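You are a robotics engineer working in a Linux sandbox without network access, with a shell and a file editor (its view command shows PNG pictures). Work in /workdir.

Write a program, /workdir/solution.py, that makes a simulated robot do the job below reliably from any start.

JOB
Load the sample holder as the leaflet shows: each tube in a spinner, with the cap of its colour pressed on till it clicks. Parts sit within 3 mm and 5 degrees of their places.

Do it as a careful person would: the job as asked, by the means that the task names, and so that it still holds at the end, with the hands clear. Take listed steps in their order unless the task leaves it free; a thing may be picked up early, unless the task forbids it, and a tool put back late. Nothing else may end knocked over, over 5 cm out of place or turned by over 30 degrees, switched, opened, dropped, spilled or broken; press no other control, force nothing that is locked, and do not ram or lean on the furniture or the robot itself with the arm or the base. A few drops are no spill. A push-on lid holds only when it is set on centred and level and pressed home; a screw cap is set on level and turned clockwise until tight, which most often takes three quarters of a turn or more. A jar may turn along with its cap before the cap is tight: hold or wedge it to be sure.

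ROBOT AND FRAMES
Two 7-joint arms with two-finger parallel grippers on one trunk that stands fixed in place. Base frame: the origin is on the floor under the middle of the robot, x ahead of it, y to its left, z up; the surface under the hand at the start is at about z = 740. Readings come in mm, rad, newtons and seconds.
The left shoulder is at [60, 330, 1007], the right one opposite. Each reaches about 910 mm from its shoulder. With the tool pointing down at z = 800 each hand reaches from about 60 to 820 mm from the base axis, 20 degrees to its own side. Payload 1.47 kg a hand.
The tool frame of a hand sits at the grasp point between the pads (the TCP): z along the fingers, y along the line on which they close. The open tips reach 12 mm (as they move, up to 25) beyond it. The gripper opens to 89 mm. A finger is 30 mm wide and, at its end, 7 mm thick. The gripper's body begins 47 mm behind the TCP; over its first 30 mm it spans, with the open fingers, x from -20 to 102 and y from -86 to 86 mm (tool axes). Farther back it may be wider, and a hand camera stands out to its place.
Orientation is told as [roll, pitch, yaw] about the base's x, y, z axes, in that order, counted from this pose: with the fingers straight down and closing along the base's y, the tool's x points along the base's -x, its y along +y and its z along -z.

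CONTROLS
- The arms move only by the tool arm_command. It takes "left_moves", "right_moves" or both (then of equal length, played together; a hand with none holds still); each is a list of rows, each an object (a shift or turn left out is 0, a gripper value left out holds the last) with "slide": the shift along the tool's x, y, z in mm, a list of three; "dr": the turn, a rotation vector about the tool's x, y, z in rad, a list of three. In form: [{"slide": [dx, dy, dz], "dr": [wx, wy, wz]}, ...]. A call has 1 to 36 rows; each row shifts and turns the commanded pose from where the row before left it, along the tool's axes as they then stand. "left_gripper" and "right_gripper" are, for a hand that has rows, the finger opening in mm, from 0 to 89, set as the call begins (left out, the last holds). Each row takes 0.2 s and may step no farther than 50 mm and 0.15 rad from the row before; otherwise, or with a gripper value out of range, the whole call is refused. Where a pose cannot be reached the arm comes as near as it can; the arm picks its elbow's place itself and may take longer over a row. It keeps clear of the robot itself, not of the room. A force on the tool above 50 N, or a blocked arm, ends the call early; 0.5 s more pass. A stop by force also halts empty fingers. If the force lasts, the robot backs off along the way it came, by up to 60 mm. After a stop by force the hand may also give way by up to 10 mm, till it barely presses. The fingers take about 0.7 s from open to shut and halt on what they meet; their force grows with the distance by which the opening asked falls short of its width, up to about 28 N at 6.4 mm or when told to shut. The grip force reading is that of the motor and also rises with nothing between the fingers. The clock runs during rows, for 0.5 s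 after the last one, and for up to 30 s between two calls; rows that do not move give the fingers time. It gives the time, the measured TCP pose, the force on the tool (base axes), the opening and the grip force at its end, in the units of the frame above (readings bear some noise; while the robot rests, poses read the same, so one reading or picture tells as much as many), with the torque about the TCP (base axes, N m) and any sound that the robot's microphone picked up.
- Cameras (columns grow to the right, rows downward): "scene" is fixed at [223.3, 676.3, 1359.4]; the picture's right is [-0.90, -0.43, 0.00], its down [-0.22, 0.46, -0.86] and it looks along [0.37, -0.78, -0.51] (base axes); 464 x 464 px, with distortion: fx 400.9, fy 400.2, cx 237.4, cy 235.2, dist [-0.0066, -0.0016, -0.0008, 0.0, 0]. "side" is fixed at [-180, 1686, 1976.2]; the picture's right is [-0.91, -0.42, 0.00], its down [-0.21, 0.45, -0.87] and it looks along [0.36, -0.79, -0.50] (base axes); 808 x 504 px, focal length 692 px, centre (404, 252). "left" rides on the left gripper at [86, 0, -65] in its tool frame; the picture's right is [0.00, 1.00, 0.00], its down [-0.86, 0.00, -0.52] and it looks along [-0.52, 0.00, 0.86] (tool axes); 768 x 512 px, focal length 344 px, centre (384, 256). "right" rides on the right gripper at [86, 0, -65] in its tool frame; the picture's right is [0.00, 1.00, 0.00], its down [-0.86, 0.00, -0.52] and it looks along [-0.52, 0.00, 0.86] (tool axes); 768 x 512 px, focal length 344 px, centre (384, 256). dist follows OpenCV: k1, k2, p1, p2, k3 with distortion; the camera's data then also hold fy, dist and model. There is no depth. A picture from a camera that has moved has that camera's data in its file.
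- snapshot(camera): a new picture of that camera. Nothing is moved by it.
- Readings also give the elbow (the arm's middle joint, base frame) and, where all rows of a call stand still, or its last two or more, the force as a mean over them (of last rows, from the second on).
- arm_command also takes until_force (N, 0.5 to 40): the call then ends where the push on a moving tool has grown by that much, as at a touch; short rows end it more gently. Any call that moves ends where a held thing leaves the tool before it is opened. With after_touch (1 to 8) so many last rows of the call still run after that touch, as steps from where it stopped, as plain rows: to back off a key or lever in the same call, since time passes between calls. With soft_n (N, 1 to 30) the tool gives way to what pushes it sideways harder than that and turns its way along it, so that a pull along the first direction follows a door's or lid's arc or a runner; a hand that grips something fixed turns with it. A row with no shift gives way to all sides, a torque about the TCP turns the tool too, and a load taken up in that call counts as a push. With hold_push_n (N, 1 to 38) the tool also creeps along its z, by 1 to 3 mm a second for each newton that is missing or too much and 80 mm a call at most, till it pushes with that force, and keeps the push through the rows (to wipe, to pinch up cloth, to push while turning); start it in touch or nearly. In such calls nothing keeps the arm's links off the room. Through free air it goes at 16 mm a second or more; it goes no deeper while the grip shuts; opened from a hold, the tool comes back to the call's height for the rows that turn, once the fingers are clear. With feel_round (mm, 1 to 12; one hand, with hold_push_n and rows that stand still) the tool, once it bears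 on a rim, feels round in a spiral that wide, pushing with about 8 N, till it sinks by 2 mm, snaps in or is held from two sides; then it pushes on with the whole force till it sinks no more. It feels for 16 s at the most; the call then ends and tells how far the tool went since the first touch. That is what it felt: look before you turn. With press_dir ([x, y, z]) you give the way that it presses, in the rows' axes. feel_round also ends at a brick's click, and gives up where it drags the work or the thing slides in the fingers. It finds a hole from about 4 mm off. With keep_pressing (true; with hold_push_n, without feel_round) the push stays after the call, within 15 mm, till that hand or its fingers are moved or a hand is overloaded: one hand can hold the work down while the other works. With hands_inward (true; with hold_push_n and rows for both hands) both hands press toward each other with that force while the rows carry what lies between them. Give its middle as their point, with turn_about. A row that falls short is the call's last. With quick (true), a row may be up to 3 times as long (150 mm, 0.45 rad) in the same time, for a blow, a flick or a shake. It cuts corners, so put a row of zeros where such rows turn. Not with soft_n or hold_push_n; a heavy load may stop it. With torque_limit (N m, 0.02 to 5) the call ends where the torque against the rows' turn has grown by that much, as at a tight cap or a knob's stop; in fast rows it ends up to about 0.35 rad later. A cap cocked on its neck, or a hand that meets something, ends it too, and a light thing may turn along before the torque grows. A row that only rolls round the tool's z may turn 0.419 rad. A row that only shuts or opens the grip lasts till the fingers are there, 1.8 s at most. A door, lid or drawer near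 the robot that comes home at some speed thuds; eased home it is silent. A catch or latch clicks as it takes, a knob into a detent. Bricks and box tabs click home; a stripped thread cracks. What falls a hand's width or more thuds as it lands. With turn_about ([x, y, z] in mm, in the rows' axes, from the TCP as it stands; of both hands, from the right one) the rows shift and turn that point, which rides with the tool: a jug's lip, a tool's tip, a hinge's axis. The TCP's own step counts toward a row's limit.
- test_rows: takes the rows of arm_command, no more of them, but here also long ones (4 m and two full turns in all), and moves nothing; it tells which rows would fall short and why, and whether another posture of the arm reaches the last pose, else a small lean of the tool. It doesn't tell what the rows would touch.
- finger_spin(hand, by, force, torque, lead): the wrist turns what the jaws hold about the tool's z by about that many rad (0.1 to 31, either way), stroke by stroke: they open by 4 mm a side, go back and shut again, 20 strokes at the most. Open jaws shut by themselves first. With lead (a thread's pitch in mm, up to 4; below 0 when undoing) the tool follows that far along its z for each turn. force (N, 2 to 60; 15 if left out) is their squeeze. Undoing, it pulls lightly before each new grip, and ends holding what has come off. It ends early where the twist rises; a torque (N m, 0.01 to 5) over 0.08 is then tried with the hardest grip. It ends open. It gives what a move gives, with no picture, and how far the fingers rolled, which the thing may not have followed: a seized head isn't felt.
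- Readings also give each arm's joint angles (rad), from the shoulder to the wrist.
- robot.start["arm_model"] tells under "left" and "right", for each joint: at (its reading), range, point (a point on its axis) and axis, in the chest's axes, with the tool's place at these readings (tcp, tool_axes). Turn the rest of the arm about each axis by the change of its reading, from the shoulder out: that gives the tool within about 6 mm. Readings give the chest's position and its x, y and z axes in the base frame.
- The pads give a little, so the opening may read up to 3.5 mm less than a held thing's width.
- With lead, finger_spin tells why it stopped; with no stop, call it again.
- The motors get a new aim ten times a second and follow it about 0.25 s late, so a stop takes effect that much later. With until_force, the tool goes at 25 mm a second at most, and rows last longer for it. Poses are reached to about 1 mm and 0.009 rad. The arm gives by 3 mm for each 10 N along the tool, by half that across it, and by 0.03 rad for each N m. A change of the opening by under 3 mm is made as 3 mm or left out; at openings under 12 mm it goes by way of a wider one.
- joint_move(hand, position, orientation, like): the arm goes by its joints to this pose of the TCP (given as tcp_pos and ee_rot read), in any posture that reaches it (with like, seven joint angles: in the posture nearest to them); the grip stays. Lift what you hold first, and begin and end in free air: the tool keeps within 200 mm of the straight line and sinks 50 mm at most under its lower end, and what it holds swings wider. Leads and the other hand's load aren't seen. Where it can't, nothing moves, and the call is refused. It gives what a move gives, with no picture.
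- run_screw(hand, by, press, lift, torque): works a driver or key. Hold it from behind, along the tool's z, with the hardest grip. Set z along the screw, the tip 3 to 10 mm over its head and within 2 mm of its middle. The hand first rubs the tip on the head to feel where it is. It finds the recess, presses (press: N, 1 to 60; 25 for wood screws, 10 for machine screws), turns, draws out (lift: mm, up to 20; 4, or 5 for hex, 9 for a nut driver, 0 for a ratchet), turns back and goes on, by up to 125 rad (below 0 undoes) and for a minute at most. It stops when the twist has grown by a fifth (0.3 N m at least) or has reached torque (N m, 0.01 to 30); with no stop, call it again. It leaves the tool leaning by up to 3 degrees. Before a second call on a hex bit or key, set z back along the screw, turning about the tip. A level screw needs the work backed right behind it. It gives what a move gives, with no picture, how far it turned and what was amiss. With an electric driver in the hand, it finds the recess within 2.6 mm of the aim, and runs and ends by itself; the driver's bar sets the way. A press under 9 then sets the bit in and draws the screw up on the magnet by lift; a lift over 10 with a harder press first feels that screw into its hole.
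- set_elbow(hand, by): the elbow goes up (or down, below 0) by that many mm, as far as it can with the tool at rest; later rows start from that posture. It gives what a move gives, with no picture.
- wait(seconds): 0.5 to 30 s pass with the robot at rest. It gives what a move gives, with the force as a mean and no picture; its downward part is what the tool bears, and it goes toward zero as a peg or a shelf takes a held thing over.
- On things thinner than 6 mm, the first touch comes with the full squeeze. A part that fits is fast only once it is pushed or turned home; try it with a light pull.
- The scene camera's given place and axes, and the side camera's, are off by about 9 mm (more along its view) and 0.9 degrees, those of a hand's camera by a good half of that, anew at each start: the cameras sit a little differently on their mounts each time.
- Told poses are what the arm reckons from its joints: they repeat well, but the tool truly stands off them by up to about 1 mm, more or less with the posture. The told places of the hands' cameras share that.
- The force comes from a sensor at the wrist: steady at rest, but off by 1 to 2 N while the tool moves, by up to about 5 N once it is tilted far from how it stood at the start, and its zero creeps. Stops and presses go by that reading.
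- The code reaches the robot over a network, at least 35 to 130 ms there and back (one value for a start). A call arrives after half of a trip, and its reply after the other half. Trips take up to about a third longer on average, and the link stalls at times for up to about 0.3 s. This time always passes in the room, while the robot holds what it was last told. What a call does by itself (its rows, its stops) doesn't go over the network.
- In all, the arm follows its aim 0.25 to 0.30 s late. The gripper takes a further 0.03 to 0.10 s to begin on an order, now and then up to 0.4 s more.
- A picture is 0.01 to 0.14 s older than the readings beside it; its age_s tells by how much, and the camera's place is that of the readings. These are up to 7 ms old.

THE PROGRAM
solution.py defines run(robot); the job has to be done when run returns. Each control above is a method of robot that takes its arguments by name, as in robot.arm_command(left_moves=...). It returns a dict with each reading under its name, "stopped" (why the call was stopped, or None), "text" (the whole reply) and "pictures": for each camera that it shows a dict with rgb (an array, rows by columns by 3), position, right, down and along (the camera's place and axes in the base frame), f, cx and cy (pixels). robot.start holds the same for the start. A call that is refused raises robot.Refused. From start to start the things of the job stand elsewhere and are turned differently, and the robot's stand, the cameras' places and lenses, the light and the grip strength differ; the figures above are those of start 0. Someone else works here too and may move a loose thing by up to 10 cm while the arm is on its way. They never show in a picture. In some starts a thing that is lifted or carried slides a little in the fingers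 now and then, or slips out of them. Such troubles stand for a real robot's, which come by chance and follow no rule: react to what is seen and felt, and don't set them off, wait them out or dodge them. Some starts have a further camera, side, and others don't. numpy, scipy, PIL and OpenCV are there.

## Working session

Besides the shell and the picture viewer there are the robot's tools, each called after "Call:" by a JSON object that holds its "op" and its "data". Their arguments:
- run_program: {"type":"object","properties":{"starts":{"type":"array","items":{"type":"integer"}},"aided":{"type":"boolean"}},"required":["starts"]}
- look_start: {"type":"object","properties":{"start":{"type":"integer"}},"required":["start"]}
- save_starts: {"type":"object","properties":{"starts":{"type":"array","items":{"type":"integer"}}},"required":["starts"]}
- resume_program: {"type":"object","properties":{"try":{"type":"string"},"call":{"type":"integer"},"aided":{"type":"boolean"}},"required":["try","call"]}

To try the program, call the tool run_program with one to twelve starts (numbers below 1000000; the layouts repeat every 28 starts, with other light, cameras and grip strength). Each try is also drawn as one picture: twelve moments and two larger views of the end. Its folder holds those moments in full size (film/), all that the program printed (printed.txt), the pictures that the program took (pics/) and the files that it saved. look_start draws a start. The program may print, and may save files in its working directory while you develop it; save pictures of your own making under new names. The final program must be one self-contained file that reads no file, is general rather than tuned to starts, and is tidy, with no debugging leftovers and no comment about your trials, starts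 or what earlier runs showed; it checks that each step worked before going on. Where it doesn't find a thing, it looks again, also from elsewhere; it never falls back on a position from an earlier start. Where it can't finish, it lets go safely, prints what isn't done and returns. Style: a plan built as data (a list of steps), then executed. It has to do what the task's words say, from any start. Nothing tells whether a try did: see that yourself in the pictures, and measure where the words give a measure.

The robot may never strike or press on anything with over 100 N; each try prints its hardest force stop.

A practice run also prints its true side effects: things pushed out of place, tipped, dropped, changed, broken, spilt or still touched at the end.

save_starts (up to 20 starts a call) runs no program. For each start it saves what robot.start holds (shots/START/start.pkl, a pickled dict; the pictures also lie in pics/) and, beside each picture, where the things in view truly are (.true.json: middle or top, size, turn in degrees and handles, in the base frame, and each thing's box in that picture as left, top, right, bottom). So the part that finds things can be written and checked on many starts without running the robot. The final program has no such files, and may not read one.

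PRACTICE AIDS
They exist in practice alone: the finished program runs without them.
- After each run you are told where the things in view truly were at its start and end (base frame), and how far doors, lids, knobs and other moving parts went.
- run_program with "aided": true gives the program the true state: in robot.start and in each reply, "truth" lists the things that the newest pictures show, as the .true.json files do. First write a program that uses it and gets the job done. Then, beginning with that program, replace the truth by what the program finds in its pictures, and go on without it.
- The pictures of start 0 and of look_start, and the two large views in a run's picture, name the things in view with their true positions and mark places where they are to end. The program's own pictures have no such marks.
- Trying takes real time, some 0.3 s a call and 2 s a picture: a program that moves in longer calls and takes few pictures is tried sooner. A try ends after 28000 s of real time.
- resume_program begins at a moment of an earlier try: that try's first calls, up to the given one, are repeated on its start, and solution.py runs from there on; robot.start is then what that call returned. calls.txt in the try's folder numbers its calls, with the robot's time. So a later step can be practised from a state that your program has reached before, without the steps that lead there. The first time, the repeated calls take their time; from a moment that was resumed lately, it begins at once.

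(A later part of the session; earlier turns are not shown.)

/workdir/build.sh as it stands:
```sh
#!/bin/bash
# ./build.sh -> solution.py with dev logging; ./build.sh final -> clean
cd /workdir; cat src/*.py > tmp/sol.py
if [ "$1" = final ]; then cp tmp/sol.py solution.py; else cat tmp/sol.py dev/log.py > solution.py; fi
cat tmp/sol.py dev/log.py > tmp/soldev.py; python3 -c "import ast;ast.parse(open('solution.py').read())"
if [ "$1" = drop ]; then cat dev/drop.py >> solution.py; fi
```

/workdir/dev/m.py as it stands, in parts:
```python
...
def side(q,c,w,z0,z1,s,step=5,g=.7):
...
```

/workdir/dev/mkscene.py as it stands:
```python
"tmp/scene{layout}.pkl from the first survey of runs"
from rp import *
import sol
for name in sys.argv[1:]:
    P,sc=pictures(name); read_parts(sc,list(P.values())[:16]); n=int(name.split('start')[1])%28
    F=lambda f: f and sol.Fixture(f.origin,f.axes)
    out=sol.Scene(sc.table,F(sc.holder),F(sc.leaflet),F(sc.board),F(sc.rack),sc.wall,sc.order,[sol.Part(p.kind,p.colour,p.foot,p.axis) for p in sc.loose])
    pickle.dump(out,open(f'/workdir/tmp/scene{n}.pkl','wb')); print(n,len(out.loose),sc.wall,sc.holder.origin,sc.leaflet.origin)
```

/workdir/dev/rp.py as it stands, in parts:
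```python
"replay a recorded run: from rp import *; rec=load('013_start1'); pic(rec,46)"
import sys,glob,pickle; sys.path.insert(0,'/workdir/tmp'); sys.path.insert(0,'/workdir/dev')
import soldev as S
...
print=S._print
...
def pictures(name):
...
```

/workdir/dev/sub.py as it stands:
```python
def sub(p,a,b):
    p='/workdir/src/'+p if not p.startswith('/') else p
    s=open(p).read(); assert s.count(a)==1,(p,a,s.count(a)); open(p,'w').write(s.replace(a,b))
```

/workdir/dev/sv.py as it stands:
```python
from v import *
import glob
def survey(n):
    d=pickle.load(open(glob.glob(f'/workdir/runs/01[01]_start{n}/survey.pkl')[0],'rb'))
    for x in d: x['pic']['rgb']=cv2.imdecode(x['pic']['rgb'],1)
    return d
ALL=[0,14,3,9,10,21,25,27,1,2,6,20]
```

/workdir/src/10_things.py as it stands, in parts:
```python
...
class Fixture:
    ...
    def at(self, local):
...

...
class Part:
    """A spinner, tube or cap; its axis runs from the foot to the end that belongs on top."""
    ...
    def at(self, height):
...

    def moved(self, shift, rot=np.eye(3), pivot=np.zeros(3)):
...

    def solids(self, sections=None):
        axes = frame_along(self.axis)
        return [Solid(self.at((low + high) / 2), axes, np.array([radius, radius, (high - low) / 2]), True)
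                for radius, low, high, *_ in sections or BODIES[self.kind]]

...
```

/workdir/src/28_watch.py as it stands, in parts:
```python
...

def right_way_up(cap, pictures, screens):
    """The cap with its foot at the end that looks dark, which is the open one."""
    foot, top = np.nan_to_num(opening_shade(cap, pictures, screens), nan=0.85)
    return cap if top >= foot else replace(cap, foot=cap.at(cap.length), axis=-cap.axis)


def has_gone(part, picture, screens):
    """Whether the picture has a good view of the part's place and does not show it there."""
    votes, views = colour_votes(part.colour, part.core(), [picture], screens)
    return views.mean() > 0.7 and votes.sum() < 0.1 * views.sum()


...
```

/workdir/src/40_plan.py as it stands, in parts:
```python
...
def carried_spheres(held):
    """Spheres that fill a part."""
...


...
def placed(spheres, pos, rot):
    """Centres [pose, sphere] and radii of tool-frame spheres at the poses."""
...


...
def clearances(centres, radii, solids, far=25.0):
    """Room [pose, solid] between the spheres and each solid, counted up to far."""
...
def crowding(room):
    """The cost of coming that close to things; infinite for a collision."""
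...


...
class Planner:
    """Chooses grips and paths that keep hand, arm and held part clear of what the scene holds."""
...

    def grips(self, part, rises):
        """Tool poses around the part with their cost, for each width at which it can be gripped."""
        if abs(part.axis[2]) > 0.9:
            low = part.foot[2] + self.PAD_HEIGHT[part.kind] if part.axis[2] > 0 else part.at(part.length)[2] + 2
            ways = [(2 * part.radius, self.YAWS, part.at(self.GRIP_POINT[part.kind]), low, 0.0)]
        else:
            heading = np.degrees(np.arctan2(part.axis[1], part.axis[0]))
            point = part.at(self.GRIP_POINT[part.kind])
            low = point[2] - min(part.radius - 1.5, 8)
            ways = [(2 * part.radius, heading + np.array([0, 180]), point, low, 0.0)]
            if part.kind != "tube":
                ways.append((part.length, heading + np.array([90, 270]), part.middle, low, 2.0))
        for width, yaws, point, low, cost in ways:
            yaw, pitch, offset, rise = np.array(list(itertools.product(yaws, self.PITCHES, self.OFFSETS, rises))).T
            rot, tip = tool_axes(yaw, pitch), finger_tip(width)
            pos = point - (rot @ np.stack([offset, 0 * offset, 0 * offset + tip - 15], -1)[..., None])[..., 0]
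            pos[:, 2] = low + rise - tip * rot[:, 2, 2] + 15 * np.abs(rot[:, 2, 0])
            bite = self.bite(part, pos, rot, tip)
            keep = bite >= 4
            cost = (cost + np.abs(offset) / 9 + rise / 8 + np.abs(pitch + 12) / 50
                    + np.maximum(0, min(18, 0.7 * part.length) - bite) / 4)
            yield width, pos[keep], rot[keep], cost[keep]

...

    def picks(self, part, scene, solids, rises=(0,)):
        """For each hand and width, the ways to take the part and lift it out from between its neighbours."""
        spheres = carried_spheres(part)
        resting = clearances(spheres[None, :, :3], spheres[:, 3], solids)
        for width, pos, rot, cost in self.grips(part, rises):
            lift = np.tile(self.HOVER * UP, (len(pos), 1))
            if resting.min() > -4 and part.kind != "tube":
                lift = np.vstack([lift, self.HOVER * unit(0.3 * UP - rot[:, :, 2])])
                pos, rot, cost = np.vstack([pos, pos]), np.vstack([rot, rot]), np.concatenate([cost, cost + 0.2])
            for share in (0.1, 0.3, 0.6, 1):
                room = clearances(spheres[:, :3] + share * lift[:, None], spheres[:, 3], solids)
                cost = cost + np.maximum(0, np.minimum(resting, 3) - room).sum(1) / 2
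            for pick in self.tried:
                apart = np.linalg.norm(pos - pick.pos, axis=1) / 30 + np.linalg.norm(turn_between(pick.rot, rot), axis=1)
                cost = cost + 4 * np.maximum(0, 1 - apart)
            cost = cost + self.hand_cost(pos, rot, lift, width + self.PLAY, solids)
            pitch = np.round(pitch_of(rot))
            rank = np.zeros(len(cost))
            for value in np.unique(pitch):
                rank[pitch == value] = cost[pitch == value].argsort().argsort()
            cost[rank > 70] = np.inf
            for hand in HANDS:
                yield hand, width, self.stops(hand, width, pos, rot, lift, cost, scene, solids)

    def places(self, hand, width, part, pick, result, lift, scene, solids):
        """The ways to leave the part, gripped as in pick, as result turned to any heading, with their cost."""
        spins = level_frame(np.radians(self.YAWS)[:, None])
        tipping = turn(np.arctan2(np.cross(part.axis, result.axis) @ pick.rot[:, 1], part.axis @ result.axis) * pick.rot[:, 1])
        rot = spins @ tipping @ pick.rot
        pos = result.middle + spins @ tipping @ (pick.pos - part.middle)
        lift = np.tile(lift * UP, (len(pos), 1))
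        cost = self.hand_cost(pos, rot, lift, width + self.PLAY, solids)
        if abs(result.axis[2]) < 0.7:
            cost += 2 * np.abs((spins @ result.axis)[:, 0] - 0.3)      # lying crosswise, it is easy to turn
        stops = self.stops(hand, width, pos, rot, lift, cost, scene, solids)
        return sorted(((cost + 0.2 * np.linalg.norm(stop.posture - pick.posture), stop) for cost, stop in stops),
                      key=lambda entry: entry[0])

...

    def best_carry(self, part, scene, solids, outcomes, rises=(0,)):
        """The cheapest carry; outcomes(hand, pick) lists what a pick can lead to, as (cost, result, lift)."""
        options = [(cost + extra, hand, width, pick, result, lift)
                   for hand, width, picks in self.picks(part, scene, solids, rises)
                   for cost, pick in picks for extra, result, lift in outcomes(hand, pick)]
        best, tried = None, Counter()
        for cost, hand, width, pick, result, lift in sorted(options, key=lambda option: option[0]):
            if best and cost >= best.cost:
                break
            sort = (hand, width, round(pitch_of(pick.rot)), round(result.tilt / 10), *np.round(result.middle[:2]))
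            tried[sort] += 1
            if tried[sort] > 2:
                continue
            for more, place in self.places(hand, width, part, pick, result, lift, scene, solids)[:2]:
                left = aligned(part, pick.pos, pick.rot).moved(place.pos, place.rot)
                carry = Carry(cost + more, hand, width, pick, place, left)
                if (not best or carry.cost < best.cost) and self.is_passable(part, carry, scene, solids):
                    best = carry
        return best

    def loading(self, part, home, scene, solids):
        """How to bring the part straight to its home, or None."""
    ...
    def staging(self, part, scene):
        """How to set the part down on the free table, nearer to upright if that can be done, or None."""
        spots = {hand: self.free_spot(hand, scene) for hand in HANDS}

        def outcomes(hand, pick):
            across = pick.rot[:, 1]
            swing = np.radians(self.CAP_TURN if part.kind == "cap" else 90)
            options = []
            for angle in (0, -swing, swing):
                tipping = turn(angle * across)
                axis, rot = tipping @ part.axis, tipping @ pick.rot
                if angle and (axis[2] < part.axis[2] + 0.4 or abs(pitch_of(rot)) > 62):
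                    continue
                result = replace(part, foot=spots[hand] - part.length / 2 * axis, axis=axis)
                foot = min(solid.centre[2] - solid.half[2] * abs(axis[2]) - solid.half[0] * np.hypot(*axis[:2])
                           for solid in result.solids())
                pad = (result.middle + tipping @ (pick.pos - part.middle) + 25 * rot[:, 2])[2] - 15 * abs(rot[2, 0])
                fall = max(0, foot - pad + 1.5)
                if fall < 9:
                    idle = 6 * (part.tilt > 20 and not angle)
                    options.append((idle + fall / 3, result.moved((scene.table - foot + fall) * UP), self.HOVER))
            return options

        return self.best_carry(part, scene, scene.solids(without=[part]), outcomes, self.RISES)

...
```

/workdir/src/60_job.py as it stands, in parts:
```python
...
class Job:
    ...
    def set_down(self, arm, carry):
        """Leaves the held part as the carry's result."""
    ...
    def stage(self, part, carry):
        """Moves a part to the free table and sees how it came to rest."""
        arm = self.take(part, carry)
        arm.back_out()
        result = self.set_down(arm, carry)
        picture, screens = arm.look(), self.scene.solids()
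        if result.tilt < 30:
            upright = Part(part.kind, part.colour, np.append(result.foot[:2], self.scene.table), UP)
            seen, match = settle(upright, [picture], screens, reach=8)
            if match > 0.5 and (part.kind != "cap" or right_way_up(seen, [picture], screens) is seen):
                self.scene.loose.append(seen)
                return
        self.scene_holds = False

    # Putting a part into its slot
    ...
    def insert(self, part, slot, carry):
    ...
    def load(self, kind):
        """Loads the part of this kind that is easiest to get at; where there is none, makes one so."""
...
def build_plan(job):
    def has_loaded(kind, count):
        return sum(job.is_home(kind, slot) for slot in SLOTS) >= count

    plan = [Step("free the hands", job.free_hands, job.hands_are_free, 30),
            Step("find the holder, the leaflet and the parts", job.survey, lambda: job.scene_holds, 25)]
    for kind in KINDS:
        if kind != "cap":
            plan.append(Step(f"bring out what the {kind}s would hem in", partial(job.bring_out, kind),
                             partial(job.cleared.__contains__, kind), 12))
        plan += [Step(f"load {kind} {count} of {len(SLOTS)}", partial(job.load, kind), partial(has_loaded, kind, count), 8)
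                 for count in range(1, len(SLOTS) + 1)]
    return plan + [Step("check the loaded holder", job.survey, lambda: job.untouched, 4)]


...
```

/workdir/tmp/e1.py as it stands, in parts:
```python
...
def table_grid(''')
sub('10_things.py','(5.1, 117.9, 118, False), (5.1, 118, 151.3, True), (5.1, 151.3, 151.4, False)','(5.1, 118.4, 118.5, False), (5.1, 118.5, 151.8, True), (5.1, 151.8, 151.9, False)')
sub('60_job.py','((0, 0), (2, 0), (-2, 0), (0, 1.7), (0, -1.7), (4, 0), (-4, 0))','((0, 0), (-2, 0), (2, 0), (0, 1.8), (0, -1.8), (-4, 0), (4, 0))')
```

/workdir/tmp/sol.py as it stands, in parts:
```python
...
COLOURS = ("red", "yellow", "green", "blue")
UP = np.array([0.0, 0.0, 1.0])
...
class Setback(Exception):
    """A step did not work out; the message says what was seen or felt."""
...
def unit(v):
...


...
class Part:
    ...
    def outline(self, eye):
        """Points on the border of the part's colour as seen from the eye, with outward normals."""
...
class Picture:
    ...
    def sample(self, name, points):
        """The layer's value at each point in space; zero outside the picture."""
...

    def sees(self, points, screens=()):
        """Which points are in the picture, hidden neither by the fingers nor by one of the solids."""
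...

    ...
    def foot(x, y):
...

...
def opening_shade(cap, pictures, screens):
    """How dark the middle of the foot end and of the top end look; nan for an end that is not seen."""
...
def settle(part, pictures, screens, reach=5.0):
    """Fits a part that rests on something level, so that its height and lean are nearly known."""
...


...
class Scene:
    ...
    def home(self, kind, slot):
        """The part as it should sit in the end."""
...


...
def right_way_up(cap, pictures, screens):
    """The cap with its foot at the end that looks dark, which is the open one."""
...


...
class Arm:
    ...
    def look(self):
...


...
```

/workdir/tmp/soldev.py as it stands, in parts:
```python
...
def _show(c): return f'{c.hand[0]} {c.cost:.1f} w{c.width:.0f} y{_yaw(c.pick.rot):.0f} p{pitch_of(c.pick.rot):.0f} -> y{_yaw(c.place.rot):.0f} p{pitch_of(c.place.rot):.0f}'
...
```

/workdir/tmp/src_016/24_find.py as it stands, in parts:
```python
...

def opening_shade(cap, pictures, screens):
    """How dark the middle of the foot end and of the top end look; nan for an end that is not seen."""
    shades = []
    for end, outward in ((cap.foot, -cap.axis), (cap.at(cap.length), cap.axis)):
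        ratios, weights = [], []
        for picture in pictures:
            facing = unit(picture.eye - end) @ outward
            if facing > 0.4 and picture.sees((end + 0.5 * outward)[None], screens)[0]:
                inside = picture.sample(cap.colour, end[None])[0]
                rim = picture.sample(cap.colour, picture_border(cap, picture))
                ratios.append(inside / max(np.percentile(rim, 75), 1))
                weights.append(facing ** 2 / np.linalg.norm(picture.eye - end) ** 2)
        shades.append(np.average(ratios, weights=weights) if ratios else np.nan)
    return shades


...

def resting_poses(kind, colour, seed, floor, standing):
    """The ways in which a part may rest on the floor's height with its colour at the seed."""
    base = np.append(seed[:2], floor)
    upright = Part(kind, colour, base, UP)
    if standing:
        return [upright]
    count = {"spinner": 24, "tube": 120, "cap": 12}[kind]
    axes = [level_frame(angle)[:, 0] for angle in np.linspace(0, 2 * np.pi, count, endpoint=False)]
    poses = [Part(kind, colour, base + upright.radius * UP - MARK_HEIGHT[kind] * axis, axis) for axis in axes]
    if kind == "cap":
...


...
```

View /workdir/tmp/a.png

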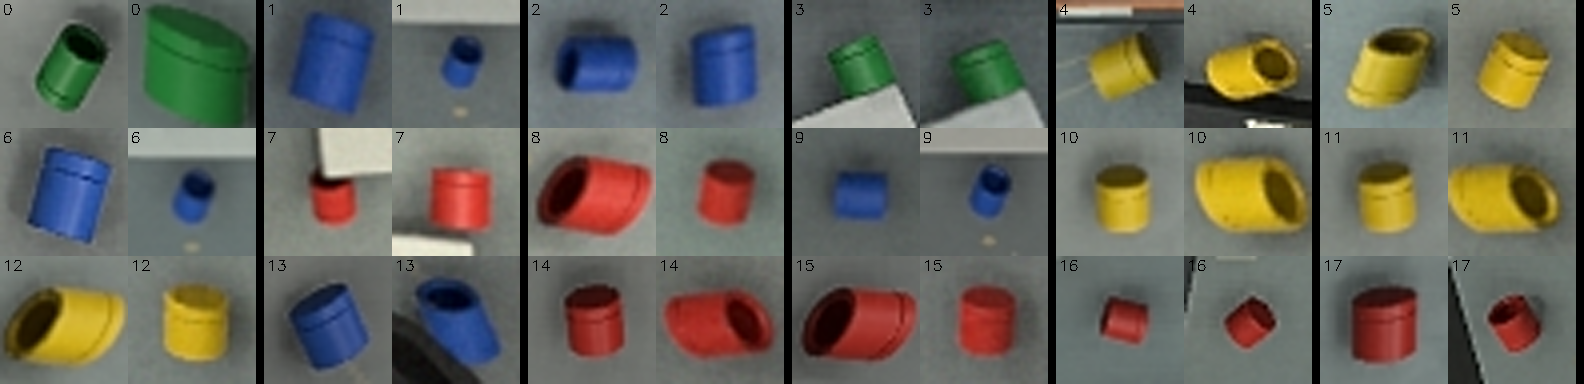

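```bash
cd /workdir && cp -r src tmp/src_020 && cat > /tmp/e.py <<'E'
import sys; sys.path.insert(0,'/workdir/dev')
from sub import sub
sub('10_things.py','''    def solids(self, sections=None):
''','''    def at_rest(self, floor):
        """The part once it has tipped onto the nearer of its end and its side."""
        standing = abs(self.axis[2]) > 0.7
        axis = unit(self.axis * ([0, 0, 1] if standing else [1, 1, 0]))
        middle = np.append(self.middle[:2], floor + (self.length / 2 if standing else self.radius))
        return replace(self, foot=middle - self.length / 2 * axis, axis=axis)

    def solids(self, sections=None):
''')
sub('60_job.py','''        result = self.set_down(arm, carry)
        picture, screens = arm.look(), self.scene.solids()
        if result.tilt < 30:
            upright = Part(part.kind, part.colour, np.append(result.foot[:2], self.scene.table), UP)
            seen, match = settle(upright, [picture], screens, reach=8)
            if match > 0.5 and (part.kind != "cap" or right_way_up(seen, [picture], screens) is seen):
                self.scene.loose.append(seen)
                return
        self.scene_holds = False
''','''        expected = self.set_down(arm, carry).at_rest(self.scene.table)
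        picture, screens = arm.look(), self.scene.solids()
        seen, match = settle(expected, [picture], screens, reach=8)
        if match < 0.6:
            raise Setback(f"the {part} is not seen as it was set down")
        standing_cap = part.kind == "cap" and abs(seen.axis[2]) > 0.7
        self.scene.loose.append(right_way_up(seen, [picture], screens) if standing_cap else seen)
''')
sub('40_plan.py','''    def grips(self, part, rises):
        """Tool poses around the part with their cost, for each width at which it can be gripped."""
''','''    def grips(self, part, firm):
        """Tool poses around the part with their cost, for each width; a firm grip is one that can load it."""
        rises = (0,) if firm else self.RISES
''')
sub('40_plan.py','''                ways.append((part.length, heading + np.array([90, 270]), part.middle, low, 2.0))
''','''                ways.append((part.length, heading + np.array([90, 270]), part.middle, low, 2.0))
            elif not firm:
                ways = [(2 * part.radius, heading + np.array([0, 180]), point, point[2] - 3.5, 0.0)
                        for point in part.at(np.array([55.0, 90.0, 130.0]))]
''')
sub('40_plan.py','def picks(self, part, scene, solids, rises=(0,)):','def picks(self, part, scene, solids, firm=True):')
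sub('40_plan.py','in self.grips(part, rises):','in self.grips(part, firm):')
sub('40_plan.py','def best_carry(self, part, scene, solids, outcomes, rises=(0,)):','def best_carry(self, part, scene, solids, outcomes, firm=True):')
sub('40_plan.py','in self.picks(part, scene, solids, rises)','in self.picks(part, scene, solids, firm)')
sub('40_plan.py','outcomes, self.RISES)','outcomes, firm=False)')
sub('40_plan.py','''            cost += 2 * np.abs((spins @ result.axis)[:, 0] - 0.3)      # lying crosswise, it is easy to turn
''','''            cost += 2 * np.abs((spins @ result.axis)[:, 0] - 0.3)      # lying crosswise, it is easy to turn
            spheres = carried_spheres(result.moved(-result.middle))
            cost += crowding(clearances(*placed(spheres, result.middle[None], spins), solids) - 15)
''')
sub('40_plan.py','''            for angle in (0, -swing, swing):
''','''            for angle in (0,) if part.kind == "tube" else (0, -swing, swing):
''')
sub('40_plan.py','''        return self.best_carry(part, scene, scene.solids(without=[part]), outcomes, firm=False)
''','''        if part.kind == "tube" and part.tilt < 60:
            return None
        return self.best_carry(part, scene, scene.solids(without=[part]), outcomes, firm=False)
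''')
sub('60_job.py','partial(has_loaded, kind, count), 8)','partial(has_loaded, kind, count), 10)')
E
python3 /tmp/e.py && ./build.sh && cat > dev/v5.py <<'E'
from rp import *
import time
sc=pickle.load(open('/workdir/tmp/sc58.pkl','rb'))
start,_=pickle.load(open('/workdir/runs/020_start58/rec.pkl','rb'))
pl=Planner(start)
t=[p for p in sc.loose if p.kind=='tube'][0]
t0=time.time(); c=pl.staging(t,sc); print(c and S._show(c),c and (c.result.middle,c.result.axis,c.pick.pos),time.time()-t0)
r=c.result.at_rest(740); sc.loose.remove(t); sc.loose.append(r)
c=pl.loading(r,sc.home('tube',1),sc,sc.solids(without=[r])); print(c and S._show(c))
E
cd dev && python3 v5.py
```

```text
l 6.6 w10 y13 p0 -> y73 p0 (array([415. ,  45. , 745.2]), array([0.29, 0.96, 0.  ]), array([540.38, 154.6 , 767.43])) 0.3179664611816406
l 5.1 w10 y73 p55 -> y13 p-35
```

```bash
cd /workdir/dev && ls ../tmp/scene*.pkl | wc -l; timeout 570 python3 dry.py 0 0 3 9 10 14 21 25 27 2>&1 | cut -c1-150
```

```text
16
== 0 seed 0 23s done: the holder is loaded
== 3 seed 0 35s done: the holder is loaded
   stage green cap [ 763. -231.] t91 r 11.0 w15 y-158 p15 -> y112 p15 to [445. -75.]
   stage green cap [445. -75.] t90 l 2.3 w15 y112 p-15 -> y82 p55 to [445.  75.]
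== 9 seed 0 27s done: the holder is loaded
   stage yellow cap [ 593. -144.] t90 l 17.1 w15 y-155 p35 -> y-5 p35 to [445.  75.]
   stage yellow cap [445.  75.] t90 l 2.0 w15 y85 p-15 -> y10 p55 to [400. -15.]
== 10 seed 0 46s done: the holder is loaded
   stage blue cap [741.  31.] t1 l 3.5 w15 y-90 p-25 -> y150 p-25 to [400. 105.]
   stage spinner [726.  62.] t90 l 7.4 w25 y175 p15 -> y-110 p15 to [415.  -0.]
   stage spinner [415.  -0.] t90 l 1.7 w25 y-110 p-35 -> y-95 p55 to [445. 210.]
== 14 seed 0 56s done: the holder is loaded
   stage spinner [549. -50.] t90 l 2.5 w25 y-2 p-35 -> y58 p55 to [430.  75.]
   stage spinner [ 558. -153.] t90 r 6.8 w25 y-172 p0 -> y-67 p0 to [445. -30.]
   stage spinner [445. -30.] t90 r 2.6 w25 y113 p-35 -> y-97 p55 to [535. -15.]
   stage spinner [ 453. -173.] t90 r 6.8 w25 y-167 p-15 -> y-62 p-15 to [430. -30.]
   stage spinner [430. -30.] t90 r 2.5 w25 y-62 p55 -> y-152 p-35 to [ 400. -210.]
== 21 seed 0 44s done: the holder is loaded
   stage yellow cap [ 694. -136.] t0 r 2.3 w15 y-180 p0 -> y-165 p0 to [430. -75.]
   stage red cap [ 622. -216.] t180 r 5.8 w15 y-75 p45 -> y-75 p-25 to [415.  30.]
   stage red cap [415.  30.] t90 l 2.2 w15 y105 p-15 -> y45 p55 to [400. 120.]
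== 25 seed 0 40s done: the holder is loaded
   stage spinner [ 672. -302.] t1 r 0.4 w25 y-150 p-15 -> y-135 p-15 to [400. -30.]
   stage red cap [ 662. -239.] t89 r 8.1 w15 y177 p0 -> y-108 p0 to [400.  75.]
   stage red cap [400.  75.] t90 l 2.7 w15 y-108 p-15 -> y-138 p55 to [490. 120.]
== 27 seed 0 53s done: the holder is loaded
   stage blue cap [ 557. -271.] t90 r 2.2 w15 y-104 p-15 -> y1 p55 to [430. -75.]
   stage spinner [714. -20.] t1 r 0.6 w25 y-15 p-15 -> y-90 p-15 to [475.  15.]
   stage red cap [699. -13.] t1 l 4.1 w15 y-180 p15 -> y-90 p15 to [430. 105.]
   stage spinner [747. -94.] t90 r 7.7 w25 y63 p-25 -> y-72 p-25 to [ 415. -180.]
   stage spinner [ 415. -180.] t90 r 2.0 w25 y108 p-35 -> y-57 p55 to [400.  -0.]
```

```bash
cd /workdir/dev && ls ../tmp/scene*.pkl | tr '\n' ' '; grep -m1 SURVEY ../runs/016_start0/log.txt; grep -c . ../runs/016_start0/log.txt; grep STAGE -A1 ../runs/016_start0/log.txt; python3 -c "
from lib import *
sc=pickle.load(open('/workdir/tmp/scene0.pkl','rb')); print([(str(p),p.middle.round(),round(p.tilt)) for p in sc.loose])"; cat lib.py | head -20
```

```text
../tmp/scene0.pkl ../tmp/scene1.pkl ../tmp/scene10.pkl ../tmp/scene14.pkl ../tmp/scene2.pkl ../tmp/scene20.pkl ../tmp/scene21.pkl ../tmp/scene25.pkl ../tmp/scene27.pkl ../tmp/scene3.pkl ../tmp/scene4.pkl ../tmp/scene5.pkl ../tmp/scene6.pkl ../tmp/scene7.pkl ../tmp/scene8.pkl ../tmp/scene9.pkl   37 SURVEY loaded  loose ['rt734,240', 'yt632,262', 'bt785,230', 'gt683,251', 'ts742,-19', 'ts580,126', 'ts513,-102', 'ts577,-90', 'rc609,-289', 'yc458,-244', 'bc742,-121', 'gc741,-175t180']
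142
  37 STAGE to [ 400. -135.  753.] t110
  37 TAKE green cap [ 741. -175.  748.] t180 r 3.8 w15 y-0 p-15 -> y-30 p55
--
  94 STAGE to [460. 150. 750.] t19
  94 TAKE green cap [ 415. -144.  747.] t89 l 2.7 w15 y-32 p-15 -> y58 p55
[('red tube', array([735., 240., 841.]), 0), ('yellow tube', array([633., 262., 841.]), 0), ('green tube', array([684., 251., 841.]), 0), ('blue tube', array([786., 230., 841.]), 0), ('spinner', array([743., -19., 768.]), 0), ('spinner', array([580., 126., 768.]), 0), ('spinner', array([ 513., -102.,  767.]), 0), ('spinner', array([577., -90., 767.]), 0), ('red cap', array([ 609., -289.,  747.]), 0), ('yellow cap', array([ 458., -244.,  747.]), 1), ('green cap', array([ 741., -175.,  748.]), 0), ('blue cap', array([ 742., -121.,  747.]), 1)]
import sys,time; sys.path.insert(0,'/workdir/tmp'); sys.path.insert(0,'/workdir/dev')
from sol import *
from sv import survey,ALL,grid,gam,pickle
np.set_printoptions(precision=2,suppress=True,linewidth=200)
def pics(n):
    out=[];T={}
    for x in survey(n):
        h=x['hand'];r=x['read']
        out.append(Picture(x['pic'],h,np.array(r[h+'_tcp_pos']),Rotation.from_euler('xyz',r[h+'_ee_rot']).as_matrix()@TOOL_DOWN,r[h+'_finger_gap']))
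        for t in x['truth']: T[(t['name'],tuple(t['centre']))]=t
    return out,list(T.values())
def cal(n):
    P,T=pics(n); m,H=calibrate(P,740)
    for h in HANDS:
        g=colour_gains([p for p in P if p.hand==h])
        for p in P:
            if p.hand==h:p.correct(m[h],g)
    return P,T,m,H
def overlay(p,parts,S=5,pad=12,centre=None,size=None,screens=()):
    pts=np.vstack([q.outline(p.eye)[0] for q in parts]); uv=p.project(pts)
```

```bash
cd /workdir/dev && (timeout 570 python3 mkscene.py 016_start0 018_start39 018_start40 018_start41 018_start43 018_start44 018_start45 018_start46 > /tmp/m1.txt 2>&1 & timeout 570 python3 mkscene.py 019_start47 019_start50 019_start51 019_start52 019_start54 020_start77 > /tmp/m2.txt 2>&1; wait); cat /tmp/m1.txt /tmp/m2.txt;  python3 -c "
from lib import *
for n in (0,21):
  sc=pickle.load(open(f'/workdir/tmp/scene{n}.pkl','rb')); print([(str(p),round(p.tilt)) for p in sc.loose if p.kind=='cap'])"; ls -la ../tmp/scene0.pkl
```

```text
0 12 -488.0 [646.02  40.46 740.  ] [790. -42. 740.]
11 12 -488.0 [645.31  40.47 740.  ] [788. -22. 740.]
12 12 -536.0 [643.85  -9.47 740.  ] [ 788. -100.  740.]
13 12 -588.0 [644.92 -59.19 740.  ] [ 786. -144.  740.]
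15 12 -490.0 [694.68  38.67 740.  ] [830. -28. 740.]
16 12 -486.0 [643.74  40.43 740.  ] [782. -48. 740.]
17 12 -584.0 [644.21 -58.22 740.  ] [ 784. -132.  740.]
18 12 -536.0 [694.55  -9.39 740.  ] [ 822. -144.  740.]
19 12 -486.0 [645.95  40.77 740.  ] [792. -50. 740.]
22 12 -536.0 [694.06 -10.39 740.  ] [ 822. -198.  740.]
23 12 -588.0 [644.84 -59.82 740.  ] [ 790. -152.  740.]
24 12 -586.0 [644.61 -58.95 740.  ] [ 790. -150.  740.]
26 12 -488.0 [645.43  40.02 740.  ] [744.  58. 740.]
21 12 -588.0 [644.71 -60.56 740.  ] [ 786. -158.  740.]
[('red cap', 0), ('yellow cap', 1), ('blue cap', 0), ('green cap', 180)]
[('red cap', 180), ('yellow cap', 0), ('blue cap', 0), ('green cap', 1)]
-rw-r--r-- 1 agent agent 2618 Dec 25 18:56 ../tmp/scene0.pkl
```

```bash
cd /workdir/dev && cat > v6.py <<'E'
from rp import *
for name in sys.argv[1:]:
    P,sc=pictures(name); first=list(P.values())[:16]
    T={}
    for p in first:
        for t in p.truth or []: T[t['name']]=t
    o=[]
    for col in COLOURS:
        t=T[col+' cap']
        if 30<t['tilt']<150: continue
        c=Part('cap',col,np.array([*t['centre'][:2],t['foot_top_z'][0]],float),UP)
        c,_=settle(c,first,sc.solids())
        n=sum(unit(p.eye-c.at(15))[2]>.4 and p.sees(c.at(15.5)[None],sc.solids())[0] for p in first)
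        o.append(f"{col[0]}{'INV' if t['tilt']>150 else ''} {opening_shade(c,first,sc.solids())[1]:.2f}({n})")
    print(name,*o,flush=True)
E
(timeout 570 python3 v6.py 016_start0 016_start27 016_start3 017_start3{3,5,6,7,8} 018_start{39,40,41,43,44} > /tmp/m1.txt 2>&1 & timeout 570 python3 v6.py 018_start{45,46} 019_start{47,48,50,51,52,53,54} 020_start{77,57,58} > /tmp/m2.txt 2>&1; wait); cat /tmp/m1.txt /tmp/m2.txt
```

```text
016_start0 r 1.10(11) y 1.08(8) gINV 0.59(13) b 1.14(13)
016_start27 r 1.13(10) y 1.17(11) g 1.22(13)
016_start3 r 1.10(13) y 1.04(10) b 1.12(10)
017_start33 r 1.15(13) y 1.17(12) g 1.14(12) b 1.11(13)
017_start35 r 1.17(13) y 1.21(11) g 1.21(13) b 1.16(14)
017_start36 r 1.09(14) y 1.14(10) g 1.12(14) b 1.12(14)
017_start37 r 1.10(14) g 1.15(8) b 1.09(10)
017_start38 r 1.12(14) y 1.13(14) g 1.16(13) b 1.16(13)
018_start39 r 1.08(10) y 1.15(9) g 1.11(14) b 1.10(14)
018_start40 r 1.20(9) y 1.13(14) g 1.23(7) b 1.24(11)
018_start41 r 1.23(8) y 1.25(13) g 1.31(9) b 1.20(7)
018_start43 r 1.13(10) y 1.10(14) g 1.13(10) b 1.02(11)
018_start44 r 1.18(11) y 1.23(11) g 1.17(10) b 1.17(13)
018_start45 r 1.13(12) y 1.00(10) g 1.06(13) b 1.09(13)
018_start46 r 1.15(14) y 1.11(10) g 1.15(13) b 1.12(10)
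019_start47 r 1.10(15) y 1.14(10) g 1.09(13) b 1.16(8)
019_start48 r 1.15(13) y 1.23(9) g 1.29(10) b 1.17(10)
019_start50 r 1.13(13) y 1.20(9) g 1.16(12) b 1.13(10)
019_start51 r 1.10(7) y 1.11(9) g 1.13(9) b -0.85(8)
019_start52 r 1.13(9) y 1.10(10) g 1.08(15) b 1.07(11)
019_start53 y 1.18(12) g 1.17(13) b 1.17(12)
019_start54 r 1.09(14) y 1.12(12) g 1.09(12) b 1.08(14)
020_start77 rINV 0.52(13) y 1.11(9) g 1.12(12) b 1.14(9)
020_start57 r 1.14(12) y 1.21(9) g 1.17(10) b 0.95(14)
020_start58 r 1.11(14) y 1.15(13) g 1.17(10) b 1.09(8)
```

```bash
cd /workdir && cat > /tmp/e.py <<'E'
import sys; sys.path.insert(0,'/workdir/dev')
from sub import sub
s=open('/workdir/src/24_find.py').read()
a=s.index('def opening_shade'); b=s.index('def resting_poses')
s=s[:a]+'''def end_shades(cap, pictures, screens):
    """How strong the colour is in the middle of the foot end and of the top end, against the cap's rim."""
    shades = []
    for end, outward in ((cap.foot, -cap.axis), (cap.at(cap.length), cap.axis)):
        ratios = []
        for picture in pictures:
            if unit(picture.eye - end) @ outward > 0.4 and picture.sees((end + 0.5 * outward)[None], screens)[0]:
                border, normals = cap.outline(picture.eye)
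                rim = np.percentile(picture.sample(cap.colour, border - 1.8 * normals), 75)
                ratios.append(picture.sample(cap.colour, end[None])[0] / max(rim, 1))
        shades.append(np.median(ratios) if ratios else UNSEEN_SHADE)
    return shades


def right_way_up(cap, pictures, screens):
    """The cap with its foot at the end that looks darker, which is the open one."""
    foot, top = end_shades(cap, pictures, screens)
    return cap if top >= foot else replace(cap, foot=cap.at(cap.length), axis=-cap.axis)


'''+s[b:]
s='UNSEEN_SHADE = 0.85     # between that of a cap\'s open end and that of its closed end\n\n\n'+s
open('/workdir/src/24_find.py','w').write(s)
s=open('/workdir/src/28_watch.py').read()
a=s.index('def right_way_up'); b=s.index('def has_gone')
open('/workdir/src/28_watch.py','w').write(s[:a]+s[b:])
E
python3 /tmp/e.py && ./build.sh && cd dev && sed -i 's/opening_shade/end_shades/' v6.py v4.py && (timeout 570 python3 v6.py 016_start0 018_start45 018_start43 > /tmp/m1.txt 2>&1 & timeout 570 python3 v6.py 019_start51 020_start{77,57} > /tmp/m2.txt 2>&1; wait); cat /tmp/m1.txt /tmp/m2.txt; python3 v4.py | cut -c1-50
```

```text
016_start0 r 1.10(11) y 1.07(8) gINV 0.73(13) b 1.16(13)
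018_start45 r 1.19(12) y 1.06(10) g 1.15(13) b 1.10(13)
018_start43 r 1.14(10) y 1.13(14) g 1.13(10) b 1.14(11)
019_start51 r 1.10(7) y 1.14(9) g 1.14(9) b 1.06(8)
020_start77 rINV 0.64(13) y 1.12(9) g 1.12(12) b 1.19(9)
020_start57 r 1.12(12) y 1.19(9) g 1.16(10) b 1.13(14)
0 016_start0 94 green [0.23 0.85] [0.74 1.21] [0.8
1 016_start27 37 blue [0.85 0.61] [ nan 1.03] [ na
2 016_start27 151 blue [0.47 0.85] [1.3 nan] [1.55
3 016_start3 37 green [0.85 0.85] [nan nan] [nan n
4 017_start37 37 yellow [0.85 0.51] [ nan 1.07] [ 
5 017_start37 190 yellow [0.33 0.85] [0.96 1.46] [
6 017_start55 37 blue [0.85 0.47] [ nan 1.07] [ na
7 019_start53 37 red [0.17 0.85] [0.73  nan] [0.79
8 019_start53 109 red [0.28 0.69] [0.89 1.32] [1.0
9 019_start83 37 blue [0.85 0.48] [ nan 1.08] [ na
10 020_start57 605 yellow [0.41 0.51] [1.71 1.08] 
11 020_start57 717 yellow [0.39 0.52] [1.55 1.39] 
12 020_start57 830 yellow [0.24 0.63] [1.1 1.6] [1
13 020_start62 372 blue [0.85 0.46] [ nan 1.13] [ 
14 020_start62 590 red [0.46 0.54] [1.17 1.04] [1.
15 020_start62 702 red [0.2  0.72] [0.81 1.33] [0.
16 020_start77 109 red [0.85 0.54] [ nan 1.39] [ n
17 020_start77 224 red [0.85 0.46] [1.14 1.07] [1.
```

```bash
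cd /workdir && cat > /tmp/e.py <<'E'
import sys; sys.path.insert(0,'/workdir/dev')
from sub import sub
sub('24_find.py','''        ratios = []
        for picture in pictures:
            if unit(picture.eye - end) @ outward > 0.4 and picture.sees((end + 0.5 * outward)[None], screens)[0]:
                border, normals = cap.outline(picture.eye)
                rim = np.percentile(picture.sample(cap.colour, border - 1.8 * normals), 75)
                ratios.append(picture.sample(cap.colour, end[None])[0] / max(rim, 1))
        shades.append(np.median(ratios) if ratios else UNSEEN_SHADE)
''','''        ratios, weights = [], []
        for picture in pictures:
            facing = unit(picture.eye - end) @ outward
            if facing > 0.4 and picture.sees((end + 0.5 * outward)[None], screens)[0]:
                border, normals = cap.outline(picture.eye)
                rim = max(np.percentile(picture.sample(cap.colour, border - 1.8 * normals), 75), 1)
                ratios.append(np.clip(picture.sample(cap.colour, end[None])[0] / rim, 0, 1.4))
                weights.append(rim * (facing / np.linalg.norm(picture.eye - end)) ** 2)
        shades.append(np.average(ratios, weights=weights) if ratios else UNSEEN_SHADE)
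''')
E
python3 /tmp/e.py && ./build.sh && cd dev && (timeout 570 python3 v6.py 016_start0 018_start45 018_start43 > /tmp/m1.txt 2>&1 & timeout 570 python3 v6.py 019_start51 020_start{77,57} > /tmp/m2.txt 2>&1; wait); cat /tmp/m1.txt /tmp/m2.txt; sed -n '/^ 42[0-9] /,/^ 479 /p' ../runs/020_start62/log.txt | cut -c1-140;  sed -n '/^ 50[0-9] /,/^ 556 /p' ../runs/020_start60/log.txt | cut -c1-140
```

```text
016_start0 r 1.09(11) y 1.07(8) gINV 0.57(13) b 1.13(13)
018_start45 r 1.12(12) y 1.02(10) g 1.13(13) b 1.08(13)
018_start43 r 1.11(10) y 1.10(14) g 1.12(10) b 1.11(11)
019_start51 r 1.09(7) y 1.13(9) g 1.12(9) b 1.06(8)
020_start77 rINV 0.52(13) y 1.11(9) g 1.12(12) b 1.13(9)
020_start57 r 1.12(12) y 1.19(9) g 1.17(10) b 1.12(14)
 424 SURVEY loaded s0:0.7 t0:0.6 s1:0.5 t1:0.6 s2:0.4 t2:0.4 s3:0.8 t3:0.6 c3:0.1 loose ['rc626,-343t180', 'yc697,-79', 'bc449,-103t92']
 424 TAKE yellow cap [697. -79. 748.] t1 r 6.2 w15 y105 p-35 -> y90 p-36
 430   settle [ 0.22 -1.94  0.  ] m0.98 err [ 0.7 -0.9  0.5] tt 0
 432   feel 60 4.0N False pos [700.4 -92.8 771.1] F [-0.1  0.1  0.7] gap 22.5
 434   grip [ 0.09 -1.53 -0.03] t0.0 m0.82 err [ 0.8 -2.4 -0.5] tt 0
 438   held [ 0.03 -0.03 -0.12] dt0.0 t0.7 m0.73 err [ 0.7 -3.2  0.8] tt 4
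 438   aim 1 [ 1.28 -0.7  -0.  ]
 441   feel 13 4.0N True foot z 12.4 F [-0.4  0.2  1.5] gap 14.8
 447   feel 13 4.0N True foot z 12.2 F [-0.3  0.6  1.6] gap 14.8
 453   feel 13 4.0N True foot z 12.4 F [-0.7  0.4  1.5] gap 14.8
 459   feel 13 4.0N True foot z 12.0 F [0.1 0.4 1.7] gap 14.8
 464   feel 13 4.0N True foot z 12.1 F [-0.5  0.   1.6] gap 14.8
 470   feel 13 4.0N False foot z 2.4 F [-0.3 -0.1  1.1] gap 14.8
 471    ! arm_command snap stopped in row 15 (right hand): the force on the tool changed by as much as was asked; the commanded pose now lie
 471   feel 32 16N True foot z 0.9 F [-0.3  0.1  2.5] gap 14.8
 479   seated [ 0.88 -0.57 -0.  ] t0.4 err [ 0.8 -0.6 -0. ] tt 0
 505   settle [ 1.55 -1.81 -0.05] m0.94 err [-0.5 -1.7  1.3] tt 0
 507   feel 59 4.0N False pos [524.8  19.2 770.8] F [ 0.3 -0.4 -0.8] gap 23.2
 509   grip [ 0.05 -1.75 -0.05] t0.0 m0.69 err [ 0.5 -3.5  0.2] tt 0
 513   held [ 0.02 -0.07 -0.06] dt0.0 t0.8 m0.64 err [-3.4 -1.9  0.5] tt 0
 513   aim 2 [ 0.06 -0.9  -0.  ]
 516   feel 13 4.0N True foot z 11.6 F [ 0.4 -0.3 -0.6] gap 14.8
 520   feel 13 4.0N False foot z 2.0 F [ 0.5 -0.2 -1.2] gap 14.8
 521    ! arm_command snap stopped in row 14 (left hand): the force on the tool changed by as much as was asked; the commanded pose now lies
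 521   feel 32 16N True foot z 0.3 F [0.1 0.3 0.1] gap 14.8
 526   seated [ 1.52 -0.69 -1.32] t0.8 err [-0.6 -0.5 -1.3] tt 0
 526 TAKE red cap [559. -22. 748.] t1 l 0.6 w15 y15 p0 -> y30 p-1
 531   settle [-0.5  -0.84 -0.04] m0.95 err [-2.7 -0.6  1.3] tt 0
 533   feel 60 4.0N False pos [558.1 -21.9 766.9] F [ 0.7 -0.5 -1. ] gap 23.2
 535   grip [-1.5   0.32 -0.02] t0.0 m0.62 err [-4.2 -1.2  0.3] tt 1
 539   held [ 0.84  0.54 -0.27] dt0.0 t0.9 m0.71 err [-3.1 -2.8  0.8] tt 1
 539   aim 0 [1.67 0.42 0.  ]
 542   feel 13 4.0N True foot z 12.2 F [ 0.6 -0.6 -0.5] gap 14.8
 548   feel 13 4.0N False foot z 2.3 F [ 0.8 -0.1 -0.8] gap 14.8
 549    ! arm_command snap stopped in row 11 (left hand): the force on the tool changed by as much as was asked; the commanded pose now lies
 549   feel 32 16N True foot z 0.9 F [ 0.6 -0.9  0.1] gap 14.8
 556   seated [ 1.51 -0.89 -0.99] t0.8 err [-1.  -0.7 -2. ] tt 0
```

```bash
cd /workdir/dev && cat bias.py; grep -E "TAKE|settle|grip|held|aim|seated" ../runs/020_start60/log.txt | cut -c1-110 | head -70
```

```text
"errors of held cap and aimed tube top along/across the jaws, from logs"
import sys,re,pickle,numpy as np,cv2
sys.path.insert(0,'/workdir/dev')
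from rp import *
from multiprocessing import Pool
def one(name):
    P,sc=pictures(name); L=open(f'/workdir/runs/{name}/log.txt').read().splitlines(); rows=[]
    vec=lambda l:[np.array(x.split(),float) for x in re.findall(r'\[([^\]]*)\]',l)]
    for i,l in enumerate(L):
        w=l.split()
        if w[1]=='TAKE': take=l; kind='spinner' if w[2]=='spinner' else w[3]; col=w[2]
        if w[1]=='grip': g=(int(w[0]),vec(l))
        if w[1]=='settle': s=(int(w[0]),vec(l))
        if w[1]=='aim' and kind=='cap':
            p=P[int(w[0])]; slot=int(w[2]); mouth=sc.holder.at([0,ROW[slot],190])+vec(l)[0]; h=vec(L[i-1])
            T=[t for t in p.truth if t['name']==col+' sample tube']
            if not T or len(h)<2 or len(g[1])<2 or len(s[1])<2: continue
            fr=lambda p: np.array([unit(np.cross(p.tool[:,1],UP)),p.tool[:,1],UP])
            rim=0
            for m in L[i+1:]:
                if 'True' in m and '4.0N' in m and float(m.split()[7])>6: rim+=1
                elif ' ! ' not in m: break
            rows.append([*(fr(P[s[0]])@s[1][1]),*(fr(P[g[0]])@g[1][1]),*(fr(p)@h[1]),*(fr(p)@(mouth-T[0]['centre']))[:2],*(fr(p)@vec(l)[0])[:2],pitch_of(p.tool),rim])
    return rows
if __name__=='__main__':
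    with Pool(2) as p: R=np.array(sum(p.map(one,[a[5:] for a in sys.argv[1:]]),[]))
    np.save('/workdir/tmp/bias.npy',R); print(len(R)); print('settle(3) grip(3) held(3) tube(2) aim(2) pitch rim'); print(R.mean(0)); print(R.std(0))
    d=R[:,9:11]-R[:,6:8]; print('aim error ahead/across',d.mean(0),d.std(0))
    for r in np.unique(R[:,-1]): m=R[:,-1]==r; print(r,m.sum(),d[m].mean(0),d[m].std(0),R[m].mean(0))
  37 TAKE spinner [ 487. -148.  768.] t0 l 0.3 w25 y-165 p-15 -> y-150 p-15
  42   settle [ 1.67  0.4  -0.15] m0.85 err [0.4 0.9 1.3] tt 0
  46   grip [ 2.22  0.29 -0.28] t0.1 m0.70 err [2.6 1.2 0. ] tt 0
  89 TAKE spinner [695. 159. 768.] t0 l 0.3 w25 y15 p-15 -> y-0 p-15
  95   settle [-0.31 -0.61 -0.08] m0.90 err [-3.2 -0.9  0.8] tt 0
  99   grip [ 0.04 -0.27  0.  ] t0.0 m0.00 err [-3.1 -1.2 -0.2] tt 0
 103   held [ 1.13 -0.33 -1.58] dt0.4 t0.4 m0.73 err [-1.9  0.  -1.4] tt 0
 103   aim 0 [-0.44 -0.56  0.  ]
 111   seated [ 0.12 -1.1  -0.86] t0.3 err [-1.4 -0.9 -0.4] tt 0
 111 TAKE spinner [703. 103. 768.] t0 l 0.5 w25 y150 p0 -> y150 p-0
 117   settle [ 2.09 -0.48  0.01] m0.93 err [-0.5 -0.5  0.8] tt 0
 121   grip [ 1.21 -1.27 -0.14] t0.1 m0.76 err [ 0.7 -1.8 -0.3] tt 0
 125   held [-1.22  0.67 -1.91] dt1.0 t1.7 m0.85 err [ 0.2 -0.2 -1.4] tt 1
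 125   aim 1 [ 2.26 -0.73  0.  ]
 134   seated [ 0.56 -0.29 -0.54] t2.3 err [-1.8 -0.1 -0. ] tt 0
 134 TAKE spinner [728. -16. 768.] t0 r 0.3 w25 y-0 p-15 -> y-0 p-15
 140   settle [1.17 0.24 0.01] m0.94 err [-1.2  0.9  0.5] tt 0
 144   grip [-0.59 -0.14  0.05] t0.0 m0.76 err [-1.8  0.8 -0.4] tt 0
 148   held [ 0.08 -0.12  0.13] dt0.1 t0.1 m0.81 err [-1.7  0.8  0.1] tt 0
 148   aim 2 [0.86 0.18 0.  ]
 159   seated [0.28 0.57 1.09] t0.1 err [-1.8  0.8  1.6] tt 0
 159 TAKE spinner [590. -85. 753.] t91 l 10.0 w55 y45 p-15 -> y165 p-15
 166   settle [-1.61 -1.87 -0.08] m0.81 err [-4.1 -1.3  1.1] tt 90
 170   grip [-0.68 -0.78 -0.12] t90.7 m0.60 err [-4.8 -2.1  1. ] tt 90
 217 TAKE spinner [439.  91. 754.] t89 l 2.0 w25 y-105 p-35 -> y15 p55
 222   settle [ 1.36  2.71 -0.29] m0.93 err [-0.3  1.   1.4] tt 90
 226   grip [ 1.59  2.14 -0.35] t89.4 m0.43 err [1.3 3.1 1.1] tt 90
 234   settle [-1.04 -2.14 -0.  ] m0.90 err [-0.8 -0.2  0.5] tt 0
 234 TAKE spinner [397. -46. 767.] t2 r 0.5 w25 y-135 p-15 -> y-75 p-14
 240   settle [-1.2   0.47  0.1 ] m0.95 err [-2.   0.3  0.6] tt 0
 244   grip [0.24 0.79 0.06] t0.1 m0.91 err [-0.8  0.1 -0.3] tt 1
 248   held [-0.38  0.06 -0.18] dt0.2 t1.2 m0.79 err [-1.  -0.1 -0.5] tt 1
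 248   aim 3 [0.41 0.16 0.  ]
 257   seated [0.06 0.35 0.47] t0.9 err [-1.9 -0.4  1. ] tt 0
 257 TAKE yellow tube [554. 325. 841.] t1 l 0.5 w10 y-180 p-15 -> y-90 p-15
 263   settle [1.25 1.26 0.  ] m0.92 err [-1.1 -1.   0.1] tt 0
 267   grip [ 1.27  0.34 -0.02] t0.6 m0.95 err [ 0.2 -0.6  0.1] tt 0
 271   held [-0.71  0.01 -0.07] dt0.3 t0.1 m0.84 err [-1.  -0.3 -0.3] tt 1
 271   aim 1 [-0.58 -0.74  0.01]
 286   seated [-0.14 -0.05  0.47] t0.4 err [-1.5  0.2  0.5] tt 1
 286 TAKE green tube [597. 297. 841.] t1 l 0.8 w10 y135 p-25 -> y15 p-25
 291   settle [ 1.79  0.52 -0.03] m0.93 err [-1.2 -0.9  0. ] tt 0
 295   grip [ 1.07 -0.33 -0.05] t0.4 m0.92 err [-0.2 -2.3 -0. ] tt 0
 299   held [ 1.06 -0.64 -2.77] dt0.5 t0.2 m0.78 err [-1.6 -0.3 -2.7] tt 0
 299   aim 3 [-1.14 -0.56 -0.  ]
 311   seated [ 0.27 -0.35 -1.67] t0.4 err [-1.7 -0.1 -1.7] tt 1
 311 TAKE red tube [640. 269. 841.] t0 l 0.3 w10 y-30 p-15 -> y-45 p-15
 317   settle [ 1.41  0.18 -0.  ] m0.94 err [-1.3 -1.2 -0.1] tt 0
 321   grip [-0.32  0.18 -0.03] t0.3 m0.86 err [-1.6 -1.1 -0.1] tt 0
 365 TAKE red tube [640. 269. 841.] t0 l 0.4 w10 y120 p-15 -> y60 p-15
 370   settle [ 1.6  -0.32 -0.02] m0.87 err [-1.  -1.  -0.5] tt 0
 374   grip [ 0.08 -0.18 -0.05] t0.2 m0.89 err [-0.9 -1.2 -0.5] tt 0
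 378   held [ 0.26 -0.21 -0.08] dt0.2 t0.4 m0.83 err [-0.6 -1.5 -0.5] tt 0
 378   aim 0 [ 0.36 -1.13  0.  ]
 390   seated [ 0.59 -0.24 -0.67] t0.9 err [-1.9 -1.  -0.7] tt 0
 390 TAKE blue tube [684. 241. 841.] t0 l 0.3 w10 y15 p-15 -> y0 p-15
 394   settle [ 1.05 -0.28  0.  ] m0.92 err [-2.1 -1.6 -0.4] tt 0
 398   grip [-0.13 -0.73 -0.04] t0.2 m0.86 err [-2.2 -1.3 -0.4] tt 0
 402   held [-0.16 -0.15 -0.1 ] dt0.0 t0.2 m0.68 err [-2.7 -1.2  0.6] tt 0
 402   aim 2 [ 0.07 -0.52  0.  ]
 417   seated [ 0.07 -0.17 -1.14] t0.5 err [-2.  -1.  -1.1] tt 0
 417 TAKE green cap [488.  -0. 748.] t1 r 0.8 w15 y-120 p-15 -> y-45 p-15
 423   settle [ 0.22  0.81 -0.02] m0.99 err [-1.8  0.7  1.4] tt 0
 427   grip [ 0.12  1.05 -0.03] t0.0 m0.67 err [-0.6  0.8  0.4] tt 0
 470 TAKE green cap [490.  -0. 748.] t0 r 0.8 w15 y120 p-15 -> y75 p-15
 476   settle [ 0.86  0.19 -0.03] m0.98 err [-1.4 -0.3  1.3] tt 0
 480   grip [ 0.18 -0.58 -0.02] t0.0 m0.65 err [-0.3  0.1  0.3] tt 0
 484   held [-0.07 -0.07 -0.13] dt0.0 t0.2 m0.73 err [-0.8  0.4  0.2] tt 0
 484   aim 3 [0.66 0.98 0.01]
 498   seated [-0.17  0.55  0.93] t0.0 err [-1.1  0.8  0.9] tt 0
```

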